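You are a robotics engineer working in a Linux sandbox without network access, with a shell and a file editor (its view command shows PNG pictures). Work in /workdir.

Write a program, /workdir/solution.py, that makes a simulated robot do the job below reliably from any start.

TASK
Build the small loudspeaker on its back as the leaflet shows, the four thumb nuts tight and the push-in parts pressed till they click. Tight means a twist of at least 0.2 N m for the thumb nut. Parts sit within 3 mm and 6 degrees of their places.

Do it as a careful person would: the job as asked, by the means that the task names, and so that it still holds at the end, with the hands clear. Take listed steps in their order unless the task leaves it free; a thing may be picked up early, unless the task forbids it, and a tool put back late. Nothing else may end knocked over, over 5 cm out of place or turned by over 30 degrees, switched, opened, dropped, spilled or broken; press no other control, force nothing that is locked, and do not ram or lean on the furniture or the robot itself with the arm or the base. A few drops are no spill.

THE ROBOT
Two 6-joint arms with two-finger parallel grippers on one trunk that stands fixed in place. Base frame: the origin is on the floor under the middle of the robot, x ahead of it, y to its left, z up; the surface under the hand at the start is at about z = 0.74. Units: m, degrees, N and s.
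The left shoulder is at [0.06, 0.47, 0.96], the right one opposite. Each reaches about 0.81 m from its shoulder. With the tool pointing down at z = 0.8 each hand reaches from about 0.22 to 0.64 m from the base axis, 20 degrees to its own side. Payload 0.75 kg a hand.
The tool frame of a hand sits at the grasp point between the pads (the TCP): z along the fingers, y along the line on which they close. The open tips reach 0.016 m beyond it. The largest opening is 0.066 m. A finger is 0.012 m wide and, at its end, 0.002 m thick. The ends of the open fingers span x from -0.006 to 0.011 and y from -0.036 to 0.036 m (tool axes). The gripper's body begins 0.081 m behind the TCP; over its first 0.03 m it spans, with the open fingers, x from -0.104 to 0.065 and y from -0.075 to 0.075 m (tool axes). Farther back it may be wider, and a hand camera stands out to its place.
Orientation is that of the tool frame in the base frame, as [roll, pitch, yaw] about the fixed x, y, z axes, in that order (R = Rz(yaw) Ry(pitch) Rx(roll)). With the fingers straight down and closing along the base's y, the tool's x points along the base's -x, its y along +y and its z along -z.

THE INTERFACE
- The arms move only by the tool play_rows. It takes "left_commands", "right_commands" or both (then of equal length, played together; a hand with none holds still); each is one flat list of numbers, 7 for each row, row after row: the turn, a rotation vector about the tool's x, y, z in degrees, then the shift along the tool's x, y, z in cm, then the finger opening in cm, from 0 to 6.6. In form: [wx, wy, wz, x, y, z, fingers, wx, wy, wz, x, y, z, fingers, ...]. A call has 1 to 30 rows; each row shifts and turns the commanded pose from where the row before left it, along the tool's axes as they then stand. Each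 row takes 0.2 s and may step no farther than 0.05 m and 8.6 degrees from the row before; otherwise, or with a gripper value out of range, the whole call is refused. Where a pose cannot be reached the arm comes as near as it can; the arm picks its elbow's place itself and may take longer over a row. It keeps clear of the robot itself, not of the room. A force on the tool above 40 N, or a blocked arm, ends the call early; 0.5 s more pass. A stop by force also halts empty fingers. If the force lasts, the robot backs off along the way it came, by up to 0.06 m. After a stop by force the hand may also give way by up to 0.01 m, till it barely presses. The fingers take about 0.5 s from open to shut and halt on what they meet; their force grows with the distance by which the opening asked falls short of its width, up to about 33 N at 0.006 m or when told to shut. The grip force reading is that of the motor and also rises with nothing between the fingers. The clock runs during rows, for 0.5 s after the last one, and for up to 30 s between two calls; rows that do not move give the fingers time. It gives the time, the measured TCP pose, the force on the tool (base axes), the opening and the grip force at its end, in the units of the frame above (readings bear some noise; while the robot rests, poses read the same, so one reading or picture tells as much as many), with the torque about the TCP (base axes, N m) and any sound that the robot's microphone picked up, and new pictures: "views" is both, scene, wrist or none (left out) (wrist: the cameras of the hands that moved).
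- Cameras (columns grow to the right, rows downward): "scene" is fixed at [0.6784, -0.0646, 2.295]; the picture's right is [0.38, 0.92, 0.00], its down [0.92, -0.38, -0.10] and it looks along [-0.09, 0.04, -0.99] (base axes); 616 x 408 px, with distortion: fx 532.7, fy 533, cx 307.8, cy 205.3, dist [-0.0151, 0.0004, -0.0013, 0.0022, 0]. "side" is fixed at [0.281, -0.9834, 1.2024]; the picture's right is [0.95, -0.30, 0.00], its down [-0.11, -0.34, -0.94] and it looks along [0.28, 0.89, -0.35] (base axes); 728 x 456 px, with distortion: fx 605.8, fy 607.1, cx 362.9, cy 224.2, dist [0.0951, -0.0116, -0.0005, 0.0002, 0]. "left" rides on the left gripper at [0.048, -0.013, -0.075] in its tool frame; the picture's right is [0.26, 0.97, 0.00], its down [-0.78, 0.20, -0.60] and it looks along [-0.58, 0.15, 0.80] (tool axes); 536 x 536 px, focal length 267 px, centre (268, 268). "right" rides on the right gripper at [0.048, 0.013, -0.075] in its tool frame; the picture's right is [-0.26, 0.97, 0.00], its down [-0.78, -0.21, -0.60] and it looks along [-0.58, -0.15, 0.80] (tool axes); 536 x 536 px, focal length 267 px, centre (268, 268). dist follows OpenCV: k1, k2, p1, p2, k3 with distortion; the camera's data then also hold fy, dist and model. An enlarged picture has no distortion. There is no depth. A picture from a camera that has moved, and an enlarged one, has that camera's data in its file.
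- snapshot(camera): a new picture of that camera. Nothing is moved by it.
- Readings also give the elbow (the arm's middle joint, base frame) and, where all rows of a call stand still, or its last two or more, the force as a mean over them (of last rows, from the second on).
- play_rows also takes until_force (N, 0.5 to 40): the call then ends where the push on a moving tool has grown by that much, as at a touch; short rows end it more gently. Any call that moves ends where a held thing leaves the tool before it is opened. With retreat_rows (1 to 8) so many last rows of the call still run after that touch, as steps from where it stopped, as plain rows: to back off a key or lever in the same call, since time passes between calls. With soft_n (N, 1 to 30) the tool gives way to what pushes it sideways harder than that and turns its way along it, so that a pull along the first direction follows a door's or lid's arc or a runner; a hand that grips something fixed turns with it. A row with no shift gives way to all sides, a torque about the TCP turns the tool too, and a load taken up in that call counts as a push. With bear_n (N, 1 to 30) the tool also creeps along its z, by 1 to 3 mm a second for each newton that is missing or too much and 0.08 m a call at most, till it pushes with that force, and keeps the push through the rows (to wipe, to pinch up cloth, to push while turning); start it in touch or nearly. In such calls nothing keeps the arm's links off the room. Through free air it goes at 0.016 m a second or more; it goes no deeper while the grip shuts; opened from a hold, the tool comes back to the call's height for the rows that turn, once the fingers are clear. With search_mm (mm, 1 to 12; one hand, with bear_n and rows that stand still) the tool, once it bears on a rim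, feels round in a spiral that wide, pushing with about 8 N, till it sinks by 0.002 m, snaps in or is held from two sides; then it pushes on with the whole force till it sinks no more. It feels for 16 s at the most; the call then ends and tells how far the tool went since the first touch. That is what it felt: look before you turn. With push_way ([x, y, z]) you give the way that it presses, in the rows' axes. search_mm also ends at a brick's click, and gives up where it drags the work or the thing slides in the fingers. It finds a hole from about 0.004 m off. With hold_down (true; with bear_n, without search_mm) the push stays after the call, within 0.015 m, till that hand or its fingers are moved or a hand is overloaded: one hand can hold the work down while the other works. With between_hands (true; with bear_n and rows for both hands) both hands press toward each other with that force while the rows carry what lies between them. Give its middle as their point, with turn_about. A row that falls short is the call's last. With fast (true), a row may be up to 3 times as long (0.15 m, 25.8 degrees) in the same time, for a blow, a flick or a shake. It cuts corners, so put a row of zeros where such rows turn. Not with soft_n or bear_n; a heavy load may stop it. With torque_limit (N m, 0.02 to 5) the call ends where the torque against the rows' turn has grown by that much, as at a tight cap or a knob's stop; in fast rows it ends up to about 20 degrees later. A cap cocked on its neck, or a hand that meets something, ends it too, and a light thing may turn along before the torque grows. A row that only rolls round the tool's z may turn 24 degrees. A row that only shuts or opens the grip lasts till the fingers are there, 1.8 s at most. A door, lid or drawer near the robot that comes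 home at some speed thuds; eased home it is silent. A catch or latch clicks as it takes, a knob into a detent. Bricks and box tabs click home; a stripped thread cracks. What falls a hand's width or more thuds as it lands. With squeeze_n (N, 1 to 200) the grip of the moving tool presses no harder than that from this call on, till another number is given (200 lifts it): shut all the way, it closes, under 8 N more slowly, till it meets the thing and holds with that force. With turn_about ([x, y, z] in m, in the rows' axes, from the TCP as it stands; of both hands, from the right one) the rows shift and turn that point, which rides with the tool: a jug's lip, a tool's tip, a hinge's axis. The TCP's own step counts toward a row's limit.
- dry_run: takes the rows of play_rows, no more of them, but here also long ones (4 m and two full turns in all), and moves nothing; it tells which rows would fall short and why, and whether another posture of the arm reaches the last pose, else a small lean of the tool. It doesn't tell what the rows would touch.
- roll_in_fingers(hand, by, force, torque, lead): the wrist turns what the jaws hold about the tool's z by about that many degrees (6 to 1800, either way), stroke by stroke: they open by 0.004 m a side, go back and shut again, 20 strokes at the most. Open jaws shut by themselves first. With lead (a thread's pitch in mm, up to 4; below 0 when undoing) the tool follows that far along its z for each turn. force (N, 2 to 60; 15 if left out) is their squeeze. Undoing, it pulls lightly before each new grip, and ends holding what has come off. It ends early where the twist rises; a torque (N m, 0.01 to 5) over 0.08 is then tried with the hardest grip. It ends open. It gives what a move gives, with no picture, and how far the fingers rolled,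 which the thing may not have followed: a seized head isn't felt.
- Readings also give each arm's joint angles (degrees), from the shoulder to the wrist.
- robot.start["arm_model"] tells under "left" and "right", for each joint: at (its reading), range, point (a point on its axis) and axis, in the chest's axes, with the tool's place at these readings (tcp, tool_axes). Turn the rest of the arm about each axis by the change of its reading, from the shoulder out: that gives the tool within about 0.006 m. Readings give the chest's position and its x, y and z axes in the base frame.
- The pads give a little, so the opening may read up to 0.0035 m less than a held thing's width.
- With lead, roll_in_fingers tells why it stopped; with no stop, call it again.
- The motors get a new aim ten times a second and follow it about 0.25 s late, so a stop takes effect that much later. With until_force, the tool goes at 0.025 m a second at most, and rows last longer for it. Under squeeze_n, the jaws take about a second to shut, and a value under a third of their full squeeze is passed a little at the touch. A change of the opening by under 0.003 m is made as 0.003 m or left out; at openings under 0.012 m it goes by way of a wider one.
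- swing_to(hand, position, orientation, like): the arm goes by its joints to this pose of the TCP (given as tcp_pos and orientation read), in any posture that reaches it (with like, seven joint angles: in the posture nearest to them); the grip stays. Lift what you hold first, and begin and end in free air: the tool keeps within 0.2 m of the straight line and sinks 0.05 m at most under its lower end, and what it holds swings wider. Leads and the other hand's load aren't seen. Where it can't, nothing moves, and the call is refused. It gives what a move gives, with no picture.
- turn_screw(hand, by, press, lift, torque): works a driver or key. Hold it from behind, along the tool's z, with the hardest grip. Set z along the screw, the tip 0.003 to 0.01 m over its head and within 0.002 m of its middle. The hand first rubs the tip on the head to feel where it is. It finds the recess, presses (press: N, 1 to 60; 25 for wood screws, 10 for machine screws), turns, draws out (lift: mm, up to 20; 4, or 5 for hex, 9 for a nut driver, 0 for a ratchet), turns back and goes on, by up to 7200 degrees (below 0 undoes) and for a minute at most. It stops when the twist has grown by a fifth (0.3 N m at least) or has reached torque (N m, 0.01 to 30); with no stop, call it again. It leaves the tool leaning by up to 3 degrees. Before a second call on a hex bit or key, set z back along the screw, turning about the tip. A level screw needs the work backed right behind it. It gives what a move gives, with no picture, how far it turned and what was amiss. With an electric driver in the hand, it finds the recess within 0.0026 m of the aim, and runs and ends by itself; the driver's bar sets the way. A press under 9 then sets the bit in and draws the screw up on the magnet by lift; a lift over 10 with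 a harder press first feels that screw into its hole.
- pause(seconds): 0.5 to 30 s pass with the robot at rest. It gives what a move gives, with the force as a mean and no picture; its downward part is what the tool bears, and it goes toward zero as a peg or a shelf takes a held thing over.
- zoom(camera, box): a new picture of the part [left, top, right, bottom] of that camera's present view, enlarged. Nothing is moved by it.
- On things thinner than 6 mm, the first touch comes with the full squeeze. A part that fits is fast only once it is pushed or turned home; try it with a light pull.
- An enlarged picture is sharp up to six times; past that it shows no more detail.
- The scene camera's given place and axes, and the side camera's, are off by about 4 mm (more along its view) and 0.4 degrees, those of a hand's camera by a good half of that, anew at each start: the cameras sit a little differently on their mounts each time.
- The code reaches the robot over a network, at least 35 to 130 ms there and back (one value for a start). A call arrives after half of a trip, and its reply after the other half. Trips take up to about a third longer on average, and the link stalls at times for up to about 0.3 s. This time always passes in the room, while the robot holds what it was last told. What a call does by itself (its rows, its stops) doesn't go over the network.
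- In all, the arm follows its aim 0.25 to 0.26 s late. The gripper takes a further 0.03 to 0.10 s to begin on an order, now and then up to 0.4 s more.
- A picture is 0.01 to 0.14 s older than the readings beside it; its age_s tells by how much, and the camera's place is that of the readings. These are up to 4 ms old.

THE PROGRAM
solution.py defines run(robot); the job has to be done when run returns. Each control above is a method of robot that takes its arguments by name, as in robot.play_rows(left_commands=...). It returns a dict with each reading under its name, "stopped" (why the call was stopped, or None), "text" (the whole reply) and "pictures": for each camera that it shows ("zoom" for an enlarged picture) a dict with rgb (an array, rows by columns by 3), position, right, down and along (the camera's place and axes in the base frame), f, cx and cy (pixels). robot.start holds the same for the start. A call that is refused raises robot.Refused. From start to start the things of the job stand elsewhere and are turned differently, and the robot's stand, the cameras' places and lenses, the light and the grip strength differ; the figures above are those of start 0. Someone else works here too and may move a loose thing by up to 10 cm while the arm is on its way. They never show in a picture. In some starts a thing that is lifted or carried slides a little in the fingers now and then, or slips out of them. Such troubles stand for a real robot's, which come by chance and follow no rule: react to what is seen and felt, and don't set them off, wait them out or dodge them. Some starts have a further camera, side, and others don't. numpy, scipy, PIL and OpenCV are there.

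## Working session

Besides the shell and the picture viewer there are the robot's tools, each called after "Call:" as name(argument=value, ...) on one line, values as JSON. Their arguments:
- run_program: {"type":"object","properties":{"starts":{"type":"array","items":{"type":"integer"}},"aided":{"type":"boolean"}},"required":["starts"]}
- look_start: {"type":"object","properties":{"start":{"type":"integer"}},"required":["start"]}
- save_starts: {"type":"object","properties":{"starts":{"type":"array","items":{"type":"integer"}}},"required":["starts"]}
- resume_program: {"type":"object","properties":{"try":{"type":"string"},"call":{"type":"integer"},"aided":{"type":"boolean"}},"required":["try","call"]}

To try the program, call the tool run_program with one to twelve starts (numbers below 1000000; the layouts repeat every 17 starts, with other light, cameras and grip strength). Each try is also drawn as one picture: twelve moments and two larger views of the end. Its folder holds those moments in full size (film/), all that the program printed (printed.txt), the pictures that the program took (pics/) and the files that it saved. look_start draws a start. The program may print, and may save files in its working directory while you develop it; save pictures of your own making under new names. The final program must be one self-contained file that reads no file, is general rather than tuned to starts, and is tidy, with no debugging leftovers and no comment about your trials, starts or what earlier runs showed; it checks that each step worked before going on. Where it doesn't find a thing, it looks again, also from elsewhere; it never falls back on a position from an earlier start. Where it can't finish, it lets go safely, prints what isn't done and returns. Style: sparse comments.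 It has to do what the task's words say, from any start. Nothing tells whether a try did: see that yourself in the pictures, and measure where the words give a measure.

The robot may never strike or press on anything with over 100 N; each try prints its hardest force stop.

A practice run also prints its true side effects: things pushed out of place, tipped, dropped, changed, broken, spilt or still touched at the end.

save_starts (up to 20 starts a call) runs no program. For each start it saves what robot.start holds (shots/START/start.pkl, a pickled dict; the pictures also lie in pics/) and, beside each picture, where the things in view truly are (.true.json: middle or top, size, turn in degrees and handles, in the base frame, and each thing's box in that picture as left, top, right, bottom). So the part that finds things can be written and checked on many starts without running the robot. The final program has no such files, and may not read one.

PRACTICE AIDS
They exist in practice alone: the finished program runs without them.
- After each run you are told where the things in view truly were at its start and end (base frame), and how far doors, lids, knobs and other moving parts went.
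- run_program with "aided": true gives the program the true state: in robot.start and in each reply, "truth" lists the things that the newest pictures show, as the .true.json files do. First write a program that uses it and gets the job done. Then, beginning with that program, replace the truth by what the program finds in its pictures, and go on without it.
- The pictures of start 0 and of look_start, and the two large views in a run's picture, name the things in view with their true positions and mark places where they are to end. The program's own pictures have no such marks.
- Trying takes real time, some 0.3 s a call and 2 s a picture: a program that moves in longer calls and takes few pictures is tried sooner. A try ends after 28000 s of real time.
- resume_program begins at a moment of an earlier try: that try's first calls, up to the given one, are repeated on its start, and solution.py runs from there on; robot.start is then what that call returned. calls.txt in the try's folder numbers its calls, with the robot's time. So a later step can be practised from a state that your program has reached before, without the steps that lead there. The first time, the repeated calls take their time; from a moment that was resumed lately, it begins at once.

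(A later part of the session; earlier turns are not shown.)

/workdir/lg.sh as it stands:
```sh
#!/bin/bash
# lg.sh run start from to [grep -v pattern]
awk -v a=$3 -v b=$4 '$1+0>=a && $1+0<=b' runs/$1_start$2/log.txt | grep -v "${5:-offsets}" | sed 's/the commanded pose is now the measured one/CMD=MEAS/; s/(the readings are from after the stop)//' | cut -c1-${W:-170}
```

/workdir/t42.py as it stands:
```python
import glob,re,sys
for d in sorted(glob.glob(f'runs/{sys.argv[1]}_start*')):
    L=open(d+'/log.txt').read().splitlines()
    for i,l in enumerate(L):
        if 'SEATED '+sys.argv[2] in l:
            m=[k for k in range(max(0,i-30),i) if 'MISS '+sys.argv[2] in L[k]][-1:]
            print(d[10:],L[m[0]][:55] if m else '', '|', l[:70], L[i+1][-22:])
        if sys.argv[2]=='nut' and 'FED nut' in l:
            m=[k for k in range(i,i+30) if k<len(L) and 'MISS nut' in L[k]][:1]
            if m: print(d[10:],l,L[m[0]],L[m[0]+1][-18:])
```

```bash
cd /workdir && W=200 ./lg.sh 034 94 108 150 "offsets\|cand\|found\|rise" | cut -c1-150; python3 t42.py 034 block
```

```text
108 call l 165.7 [488.1 191.6 808.1] 66.0 [3.0, -1.9, 4.5] -0.03 72.4
108 descend miss [1.5 -1.1 1.3] [0.2 0.1 -0.0] lead [-0.  -0.5  0.5 -0.2 -0.6 -0. ]
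109 fit 47 block q 0.91 n 127 [-1.0 -0.3 -0.1] [0.4 -0.5 -0.2]
110 call l 168.2 [483.5 193.3 765.8] 66.0 [-2.8, 2.5, 4.8] -0.05 72.8
110 descend miss [-1.9 1.0 -0.9] [-0.1 0.2 0.0] lead [-0.1 -0.3  0.  -0.  -0.4 -0.2]
111 call l 170.7 [486.  192.5 766.8] 66.0 [-1.8, 2.9, 4.1] -0.06 73.0
111 descend miss [0.6 0.2 0.1] [0.2 0.0 0.0] lead [-0.1 -0.4  0.2 -0.1 -0.6 -0.2]
112 call l 172.1 [486.1 191.8 765.9] 49.0 [3.9, -1.9, 5.4] -0.05 73.0
112 GRIP block gap 49.0 width 49.4
113 call l 173.4 [486.  192.3 799.4] 49.0 [-1.5, 1.1, -7.8] -0.02 72.9
114 fit 48 block q 0.8 n 197 [0.6 0.8 -1.5] [1.0 -1.0 -0.1]
114 hold block [ 2.4  0.3 27.7] [ 0.022 -0.005 -1.   ]
115 call l 175.4 [486.1 192.4 874.2] 49.0 [-1.2, 1.0, -6.6] -0.01 72.9
116 call l 176.8 [276.7 -17.3 872.7] 49.0 [-8.3, 19.0, -1.3] 0.06 64.0
117 fit 49 block q 0.77 n 198 [0.8 0.2 -1.0] [0.0 -0.7 -0.3]
117 hold block [ 2.5  0.3 27.2] [ 0.009 -0.003 -1.   ]
117 fit 50 cabinet q 0.69 n 468 [-0.8 0.6 -0.0] [0.2 0.0 0.1]
117 fit 51 cabinet q 0.77 n 466 [-0.9 0.7 -0.0] [0.1 0.1 0.3]
117 MISS block [-0.1 4.0 85.0] [0.7 1.1 0.2]
117 TRUTH block [0.274, -0.018, 0.859] -89.0 3 [0.845, 0.872]
118 call l 180.8 [276.6 -20.9 787.6] 49.0 [1.8, -3.8, 4.3] -0.06 64.1
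118 descend miss [0.2 -0.0 -0.1] [0.0 -0.1 -0.2] lead [-0.1 -0.4  0.2 -0.2 -0.6 -0.3]
119 fit 52 block q 0.75 n 163 [0.9 0.1 -0.9] [-0.2 -2.0 -0.2]
119 fit 53 block q 0.74 n 163 [1.0 0.2 -1.5] [-0.1 -1.9 -0.2]
119 hold block [ 2.4  0.2 27.1] [ 0.031 -0.    -1.   ]
119 fit 54 cabinet q 0.77 n 318 [-0.5 -0.1 0.3] [-0.0 -0.3 0.1]
119 MISS block [0.5 0.3 -0.4] [-0.0 -1.1 -0.2]
119 TRUTH block [0.274, -0.021, 0.773] -90.0 1 [0.76, 0.785]
120 call l 183.1 [276.1 -20.3 777.9] 49.0 [2.4, -4.0, 5.2] -0.08 64.1
120 FED block 0.419 limit 2.0
121 call l 184.1 [275.8 -20.4 776.2] 49.0 [3.9, -8.4, 12.4] -0.04 64.1
121 FED block -1.282 limit 2.0
122 fit 55 block q 0.74 n 158 [0.1 0.0 -0.0] [0.0 -0.9 0.2]
122 fit 56 block q 0.79 n 161 [1.8 0.2 -1.6] [1.0 -3.5 0.6]
122 hold block [ 3.2  0.1 26.3] [ 0.014 -0.004 -1.   ]
122 fit 57 cabinet q 0.77 n 343 [-0.4 -0.3 -0.2] [0.0 -0.4 0.1]
122 MISS block [-1.0 0.8 0.2] [-0.1 -0.1 0.4]
122 TRUTH block [0.274, -0.021, 0.762] -89.0 1 [0.75, 0.774]
123 call l 187.3 [276.  -20.9 776.3] 66.0 [3.3, -7.8, -0.1] 0.02 64.2
124 call l 188.8 [276.5 -21.2 801.2] 66.0 [0.0, 2.7, -7.3] -0.02 64.2
125 fit 58 cabinet q 0.73 n 431 [-0.7 0.0 -0.0] [-0.0 -0.1 0.2]
125 fit 59 block q 0.72 n 151 [0.2 -0.1 -0.5] [0.5 3.3 0.1]
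125 fit 60 block q 0.75 n 156 [3.3 -2.0 1.3] [-5.2 3.4 0.1]
125 SEATED block 0.752 [4.4 -0.3 1.2] [-5.2 3.4 0.1] []
125 TRUTH block [0.274, -0.021, 0.762] -89.0 0 [0.75, 0.774]
125 TRUTH cabinet [0.298, 0.029, 0.785] 90.0 0 [0.74, 0.831]
125 TROUBLE the block does not sit in its place ['Traceback (most recent call last):', '  File "solution.py", line 1950, in persist', '    return step
126 call l 190.8 [276.9 -21.8 802.4] 66.0 [0.4, -0.2, -6.9] 0.02 64.2
127 call l 192.0 [276.8 -22.2 834.8] 66.0 [-0.7, 0.7, -6.8] 0.01 64.2
128 call l 193.9 [ 60.7 177.9 982.6] 66.0 [0.3, -11.9, 0.6] 0.02 -1.8
134 fit 61 cabinet q 0.83 n 721 [0.8 -0.4 -0.2] [-0.0 0.2 -0.1]
135 call r 205.7 [261.2 -37.5 904.2] 37.8 [-4.8, -9.9, -1.1] 0.03 1.1
136 fit 62 cabinet q 0.81 n 556 [0.7 -0.3 0.2] [0.1 0.0 -0.1]
136 fit 63 block q 0.89 n 47 [-1.9 -0.6 -1.3] [-0.9 1.8 0.4]
136 fit 64 block q 0.91 n 54 [-2.0 -2.4 -3.2] [-3.2 1.1 -0.1]
136 AT SEAT block 0.907 [-2.0 -2.4 3.8] [-3.2 1.1 -0.1]
136 INSTALL block right [ 0.272 -0.025  0.754]
137 call r 207.5 [262.1 -36.7 903.8] 65.7 [-4.3, -8.1, 1.0] 0.01 1.2
138 call r 209.8 [267.6 -20.4 839.5] 65.7 [-4.8, -13.3, 1.0] -0.05 -113.5
139 call r 211.9 [268.1 -17.1 821.3] 65.7 [-0.1, 2.6, 4.0] -0.06 -113.5
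139 descend miss [-0.4 -0.8 1.1] [-0.2 0.0 -0.2] lead [-0.2 -0.3  0.1  0.  -0.4 -0.1]
140 fit 65 block q 0.93 n 98 [1.1 3.1 -4.4] [1.6 0.3 0.5]
141 call r 214.2 [269.8 -13.4 774.4] 65.7 [-1.0, 0.7, 3.8] -0.08 -115.2
141 descend miss [0.5 0.6 -1.6] [-0.1 0.1 -0.0] lead [-0.1 -0.6  0.4  0.  -0.5 -0.1]
142 call r 215.6 [269.8 -13.8 773.1] 49.3 [-2.4, -3.8, 2.4] 0.0 -115.2
142 GRIP block gap 49.3 width 49.4
143 call r 216.9 [270.7 -13.1 805.5] 49.3 [-0.2, 0.1, -6.9] -0.02 -115.3
144 fit 66 block q 0.81 n 184 [-1.4 0.4 -1.0] [0.5 1.5 -0.0]
144 hold block [ 1.  -0.4 25.1] [ 0.026  0.009 -1.   ]
145 call r 218.5 [271.2 -13.9 838.2] 49.3 [-1.3, 0.9, -7.0] 0.01 -115.5
146 call r 221.6 [274.1 -18.7 832.2] 49.3 [4.6, 7.1, 1.5] -0.01 63.7
147 fit 67 block q 0.78 n 189 [1.4 -0.0 -0.4] [0.5 -2.4 0.1]
147 hold block [ 1.  -0.  24.5] [ 0.041 -0.008 -0.999]
147 fit 68 cabinet q 0.82 n 566 [-0.0 0.6 0.3] [-0.1 0.2 -0.4]
147 MISS block [-0.4 -4.6 47.5] [-0.3 -0.4 0.6]
147 TRUTH block [0.274, -0.026, 0.821] 90.0 4 [0.807, 0.836]
148 call r 224.1 [273.5 -15.3 785.1] 49.3 [0.7, 2.2, 3.7] -0.02 63.7
148 descend miss [-0.8 -1.1 0.4] [0.4 -0.1 -0.1] lead [-0.1 -0.1 -0.5 -0.2  0.2 -0.1]
149 fit 69 block q 0.8 n 158 [1.3 -0.4 -0.2] [-0.2 -2.1 0.1]
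149 hold block [ 1.1 -0.3 24.3] [ 0.037  0.004 -0.999]
149 fit 70 cabinet q 0.89 n 447 [-0.3 0.4 0.3] [-0.1 0.2 -0.1]
149 MISS block [-0.7 -1.3 0.5] [-0.3 0.2 -0.2]
149 TRUTH block [0.273, -0.023, 0.774] 90.0 4 [0.76, 0.788]
150 call r 226.8 [274.1 -14.  783.9] 49.3 [-0.8, -1.5, 2.9] -0.04 63.8
150 descend miss [-0.0 0.1 -0.8] [-0.4 -0.0 -0.1] lead [-0.2 -0.3 -0.2  0.  -0.1 -0.3]
tart102 163 MISS block [-1.3 -0.9 0.5] [-0.7 -2.8 0.8] | 166 SEATED block 0.851 [-0.8 -0.8 -0.6] [0.3 -1.1 1.0] [] ] 90.0 0 [0.75, 0.774]
tart102 202 MISS block [0.1 -0.8 -0.5] [-0.1 0.3 -0.2] | 205 SEATED block 0.828 [0.6 -1.0 -0.1] [0.5 0.9 -0.5] []  -91.0 0 [0.75, 0.774]
tart104 164 MISS block [-1.1 0.1 -0.7] [-1.0 -0.2 0.4] | 167 SEATED block 0.87 [-1.0 -0.4 -0.5] [-0.0 -0.7 1.0] []  -87.0 0 [0.75, 0.774]
tart104 200 MISS block [0.0 -0.2 -0.6] [-0.8 0.0 -0.5] | 203 SEATED block 0.856 [0.3 -0.0 -0.5] [0.1 0.6 -0.1] []  -88.0 0 [0.75, 0.774]
tart105 142 MISS block [-0.2 -0.2 -0.2] [-0.9 4.7 -0.3] | 145 SEATED block 0.81 [1.3 -0.2 -1.4] [0.8 4.1 0.2] [] ] -91.0 9 [0.75, 0.78]
tart105 164 MISS block [0.7 -0.5 -0.8] [-0.9 -2.5 0.2] | 167 SEATED block 0.919 [1.1 -0.4 -0.5] [0.4 1.0 0.2] [] ] 90.0 0 [0.75, 0.774]
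tart106 168 MISS block [-1.5 0.3 -1.2] [-0.5 -0.7 -0.2] | 171 SEATED block 0.848 [0.4 0.2 -2.6] [0.6 3.7 -1.0] [] ] 86.0 0 [0.75, 0.774]
tart106 188 MISS block [1.5 -0.6 0.4] [-0.7 -1.5 -0.2] | 191 SEATED block 0.889 [1.0 -0.9 -0.3] [0.3 0.8 -0.3] [] ] 86.0 0 [0.75, 0.774]
tart107 145 MISS block [-1.5 -0.1 -0.3] [-0.4 1.8 0.2] | 148 SEATED block 0.894 [-1.2 -0.1 -0.8] [-0.0 -0.5 0.3] [] ] 90.0 0 [0.75, 0.774]
tart107 165 MISS block [-0.5 0.1 -1.7] [0.2 2.4 -0.0] | 168 SEATED block 0.859 [0.8 0.3 -0.6] [0.3 0.9 0.2] []  -90.0 0 [0.75, 0.774]
tart108 127 MISS block [-1.5 0.6 0.1] [-0.2 2.1 0.0] | 130 SEATED block 0.898 [-1.2 -0.3 -0.1] [0.3 0.1 0.6] [] ] 87.0 0 [0.75, 0.774]
tart108 151 MISS block [0.8 1.4 0.4] [-0.3 0.3 0.6] | 154 SEATED block 0.851 [0.6 1.2 -0.2] [-0.4 0.6 0.7] []  -93.0 0 [0.75, 0.774]
tart109 131 MISS block [0.4 0.2 -1.3] [0.5 -0.2 0.8] | 134 SEATED block 0.904 [-0.9 -0.6 -0.0] [0.3 0.1 0.6] [] ] 89.0 0 [0.75, 0.774]
tart109 151 MISS block [0.5 -0.1 0.1] [-0.5 -1.4 0.2] | 154 SEATED block 0.848 [0.8 -0.4 -0.2] [0.3 0.9 0.4] []  -91.0 0 [0.75, 0.774]
tart110 128 MISS block [-0.7 -0.5 -1.0] [-0.5 -0.4 0.2] | 131 SEATED block 0.832 [-0.7 -0.5 -0.9] [0.1 -0.8 0.2] []  -91.0 0 [0.75, 0.774]
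tart110 157 MISS block [-1.3 -0.2 -1.0] [0.1 2.5 0.0] | 160 SEATED block 0.842 [-0.2 -0.5 -0.2] [0.3 0.5 0.1] [] ] 89.0 0 [0.75, 0.774]
tart114 84 MISS block [-1.0 0.1 -0.6] [-0.4 0.5 0.4] | 87 SEATED block 0.858 [-1.0 0.2 -0.8] [-0.3 -0.8 0.6] [] ] 91.0 0 [0.75, 0.774]
tart114 108 MISS block [1.3 -0.2 0.3] [-0.3 -0.9 0.1] | 111 SEATED block 0.882 [1.0 -0.4 -0.3] [0.3 0.7 0.2] []  -89.0 0 [0.75, 0.774]
tart117 176 MISS block [-0.5 0.0 -1.1] [-0.1 0.8 0.2] | 179 SEATED block 0.846 [-1.1 -0.3 -0.6] [-0.0 -0.4 0.4] [] ] 92.0 0 [0.75, 0.774]
tart117 212 MISS block [-0.1 -0.4 -0.8] [-0.2 4.8 -0.4] | 215 SEATED block 0.807 [0.7 -0.5 -1.5] [-1.4 0.2 0.7] []  -88.0 0 [0.75, 0.774]
tart86 160 MISS block [0.9 0.2 -0.4] [0.4 -0.0 0.1] | 163 SEATED block 0.89 [0.9 0.3 -0.3] [-0.2 0.7 0.1] []  -88.0 0 [0.75, 0.774]
tart86 199 MISS block [-1.2 -0.1 -0.0] [0.4 0.1 -0.0] | 202 SEATED block 0.9 [-1.1 0.7 0.1] [-0.2 -0.9 -0.4] [] ] 92.0 0 [0.75, 0.774]
tart94 101 MISS block [-0.2 0.6 -0.5] [-0.4 0.0 -0.0] | 104 SEATED block 0.871 [-0.1 0.3 -0.6] [-0.5 1.1 -0.1] []  -90.0 0 [0.75, 0.774]
tart94 122 MISS block [-1.0 0.8 0.2] [-0.1 -0.1 0.4] | 125 SEATED block 0.752 [4.4 -0.3 1.2] [-5.2 3.4 0.1] []  -89.0 0 [0.75, 0.774]
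tart94 154 MISS block [-0.7 0.2 -0.1] [0.1 1.0 -0.2] | 157 SEATED block 0.863 [-0.6 -0.3 -0.7] [0.8 -1.4 -0.1] [] ] 90.0 0 [0.75, 0.774]
```

```bash
cd /workdir && W=200 ./lg.sh 034 105 131 147 "offsets\|cand\|found\|rise" | cut -c1-150; grep "TRUTH block" runs/034_start105/log.txt | tail -5; python3 crop.py runs/034_start105 4 380 142:0 145:1
```

```text
131 call l 183.3 [486.4 465.6 887.9] 49.0 [-2.3, -0.7, -7.9] 0.05 -64.1
132 call l 185.6 [281.7  98.9 893.1] 49.0 [2.4, -2.3, 5.2] -0.06 54.0
133 fit 37 block q 0.45 n 177 [-0.4 -1.1 -2.1] [-0.4 -2.8 0.1]
133 fit 38 block q 0.76 n 181 [0.8 0.3 -7.1] [-0.4 -2.2 -0.1]
133 SLID [0.8 0.3 -7.1] [-0.4 -2.2 -0.1]
133 hold block [ 2.4  0.3 32.1] [ 0.036  0.009 -0.999]
133 fit 39 cabinet q 0.84 n 449 [0.2 0.1 0.0] [-0.1 0.2 0.1]
133 MISS block [1.6 1.4 98.0] [-0.5 -2.3 -0.4]
133 TRUTH block [0.281, 0.099, 0.872] -91.0 1 [0.86, 0.885]
134 call l 188.3 [283.3  97.1 797.8] 49.0 [2.7, -3.2, 4.2] -0.13 52.9
134 descend miss [0.4 -0.2 2.8] [0.2 -0.2 0.1] lead [-0.1 -0.1  0.3 -0.4 -0.4  0.2]
135 fit 40 block q 0.82 n 176 [0.0 -0.2 -0.4] [0.3 0.1 0.2]
135 hold block [ 2.3  0.  32.5] [ 0.034  0.003 -0.999]
135 fit 41 cabinet q 0.8 n 533 [-0.8 0.5 0.2] [-0.2 -0.2 -0.4]
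135 MISS block [1.2 -1.0 2.4] [0.6 0.3 0.7]
135 TRUTH block [0.281, 0.098, 0.777] -90.0 3 [0.763, 0.79]
136 call l 191.3 [282.3  98.5 793.8] 49.0 [2.7, -3.0, 4.7] -0.09 51.9
136 descend miss [0.2 0.1 -1.6] [0.1 0.2 -0.1] lead [-0.1 -0.3  0.3 -0.3 -0.4  0. ]
137 fit 42 block q 0.76 n 175 [0.0 -0.2 -0.4] [0.3 0.2 0.2]
137 hold block [ 2.3  0.1 32.5] [ 0.033  0.004 -0.999]
137 fit 43 cabinet q 0.83 n 558 [-0.2 0.4 0.1] [-0.1 -0.2 -0.2]
137 MISS block [-0.1 0.1 -1.6] [0.0 0.2 -0.2]
137 TRUTH block [0.28, 0.099, 0.773] -91.0 3 [0.76, 0.786]
138 call l 193.0 [281.8  98.4 787.5] 49.0 [4.1, -2.8, 13.0] -0.12 51.8
138 FED block 2.616 limit 2.0
139 call l 194.0 [282.1  98.2 787.1] 49.0 [4.6, -2.4, 13.8] -0.09 51.8
140 call l 199.1 [283.6  98.4 785.2] 49.0 [3.0, -0.9, 10.4] 0.06 51.9
140 WIGGLED block 0.243
141 call l 200.0 [283.2  98.3 785.1] 49.0 [3.3, -0.6, 14.4] -0.03 51.8
141 FED block 0.157 limit 2.0
142 fit 44 block q 0.78 n 148 [-1.2 -0.4 -0.9] [0.3 4.9 -0.1]
142 hold block [ 3.6 -0.2 33.1] [-0.049  0.006 -0.999]
142 fit 45 cabinet q 0.82 n 544 [-0.3 -0.3 -0.2] [-0.0 -0.3 0.2]
142 MISS block [-0.2 -0.2 -0.2] [-0.9 4.7 -0.3]
142 TRUTH block [0.28, 0.098, 0.765] -91.0 8 [0.75, 0.78]
143 call l 201.5 [279.9 100.2 778.4] 66.1 [2.2, -1.9, 5.0] -0.05 51.4
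144 call l 202.7 [278.6 100.1 805. ] 66.1 [-2.4, 2.9, -7.7] 0.06 51.6
145 fit 46 cabinet q 0.85 n 702 [0.3 -0.2 0.5] [0.1 0.3 0.3]
145 fit 47 block q 0.81 n 148 [-0.0 0.1 -1.3] [0.8 4.1 0.2]
145 SEATED block 0.81 [1.3 -0.2 -1.4] [0.8 4.1 0.2] []
145 TRUTH block [0.28, 0.098, 0.765] -91.0 9 [0.75, 0.78]
145 TRUTH cabinet [0.304, 0.048, 0.785] -91.0 0 [0.74, 0.831]
145 CHECKPOINT block
145 INSTALL block left [0.584 0.519 0.74 ]
146 call l 203.9 [278.8  99.8 805.3] 66.1 [-1.8, 0.9, -7.2] 0.06 51.6
147 call l 205.6 [276.9 100.3 876.2] 66.1 [-0.8, 2.4, -7.8] 0.01 52.5
157 TRUTH block [0.327, 0.101, 0.862] 90.0 3 [0.849, 0.876]
159 TRUTH block [0.327, 0.097, 0.775] 90.0 3 [0.762, 0.788]
161 TRUTH block [0.329, 0.097, 0.774] 90.0 3 [0.761, 0.787]
164 TRUTH block [0.329, 0.097, 0.763] 90.0 2 [0.75, 0.775]
167 TRUTH block [0.329, 0.097, 0.762] 90.0 0 [0.75, 0.774]
```

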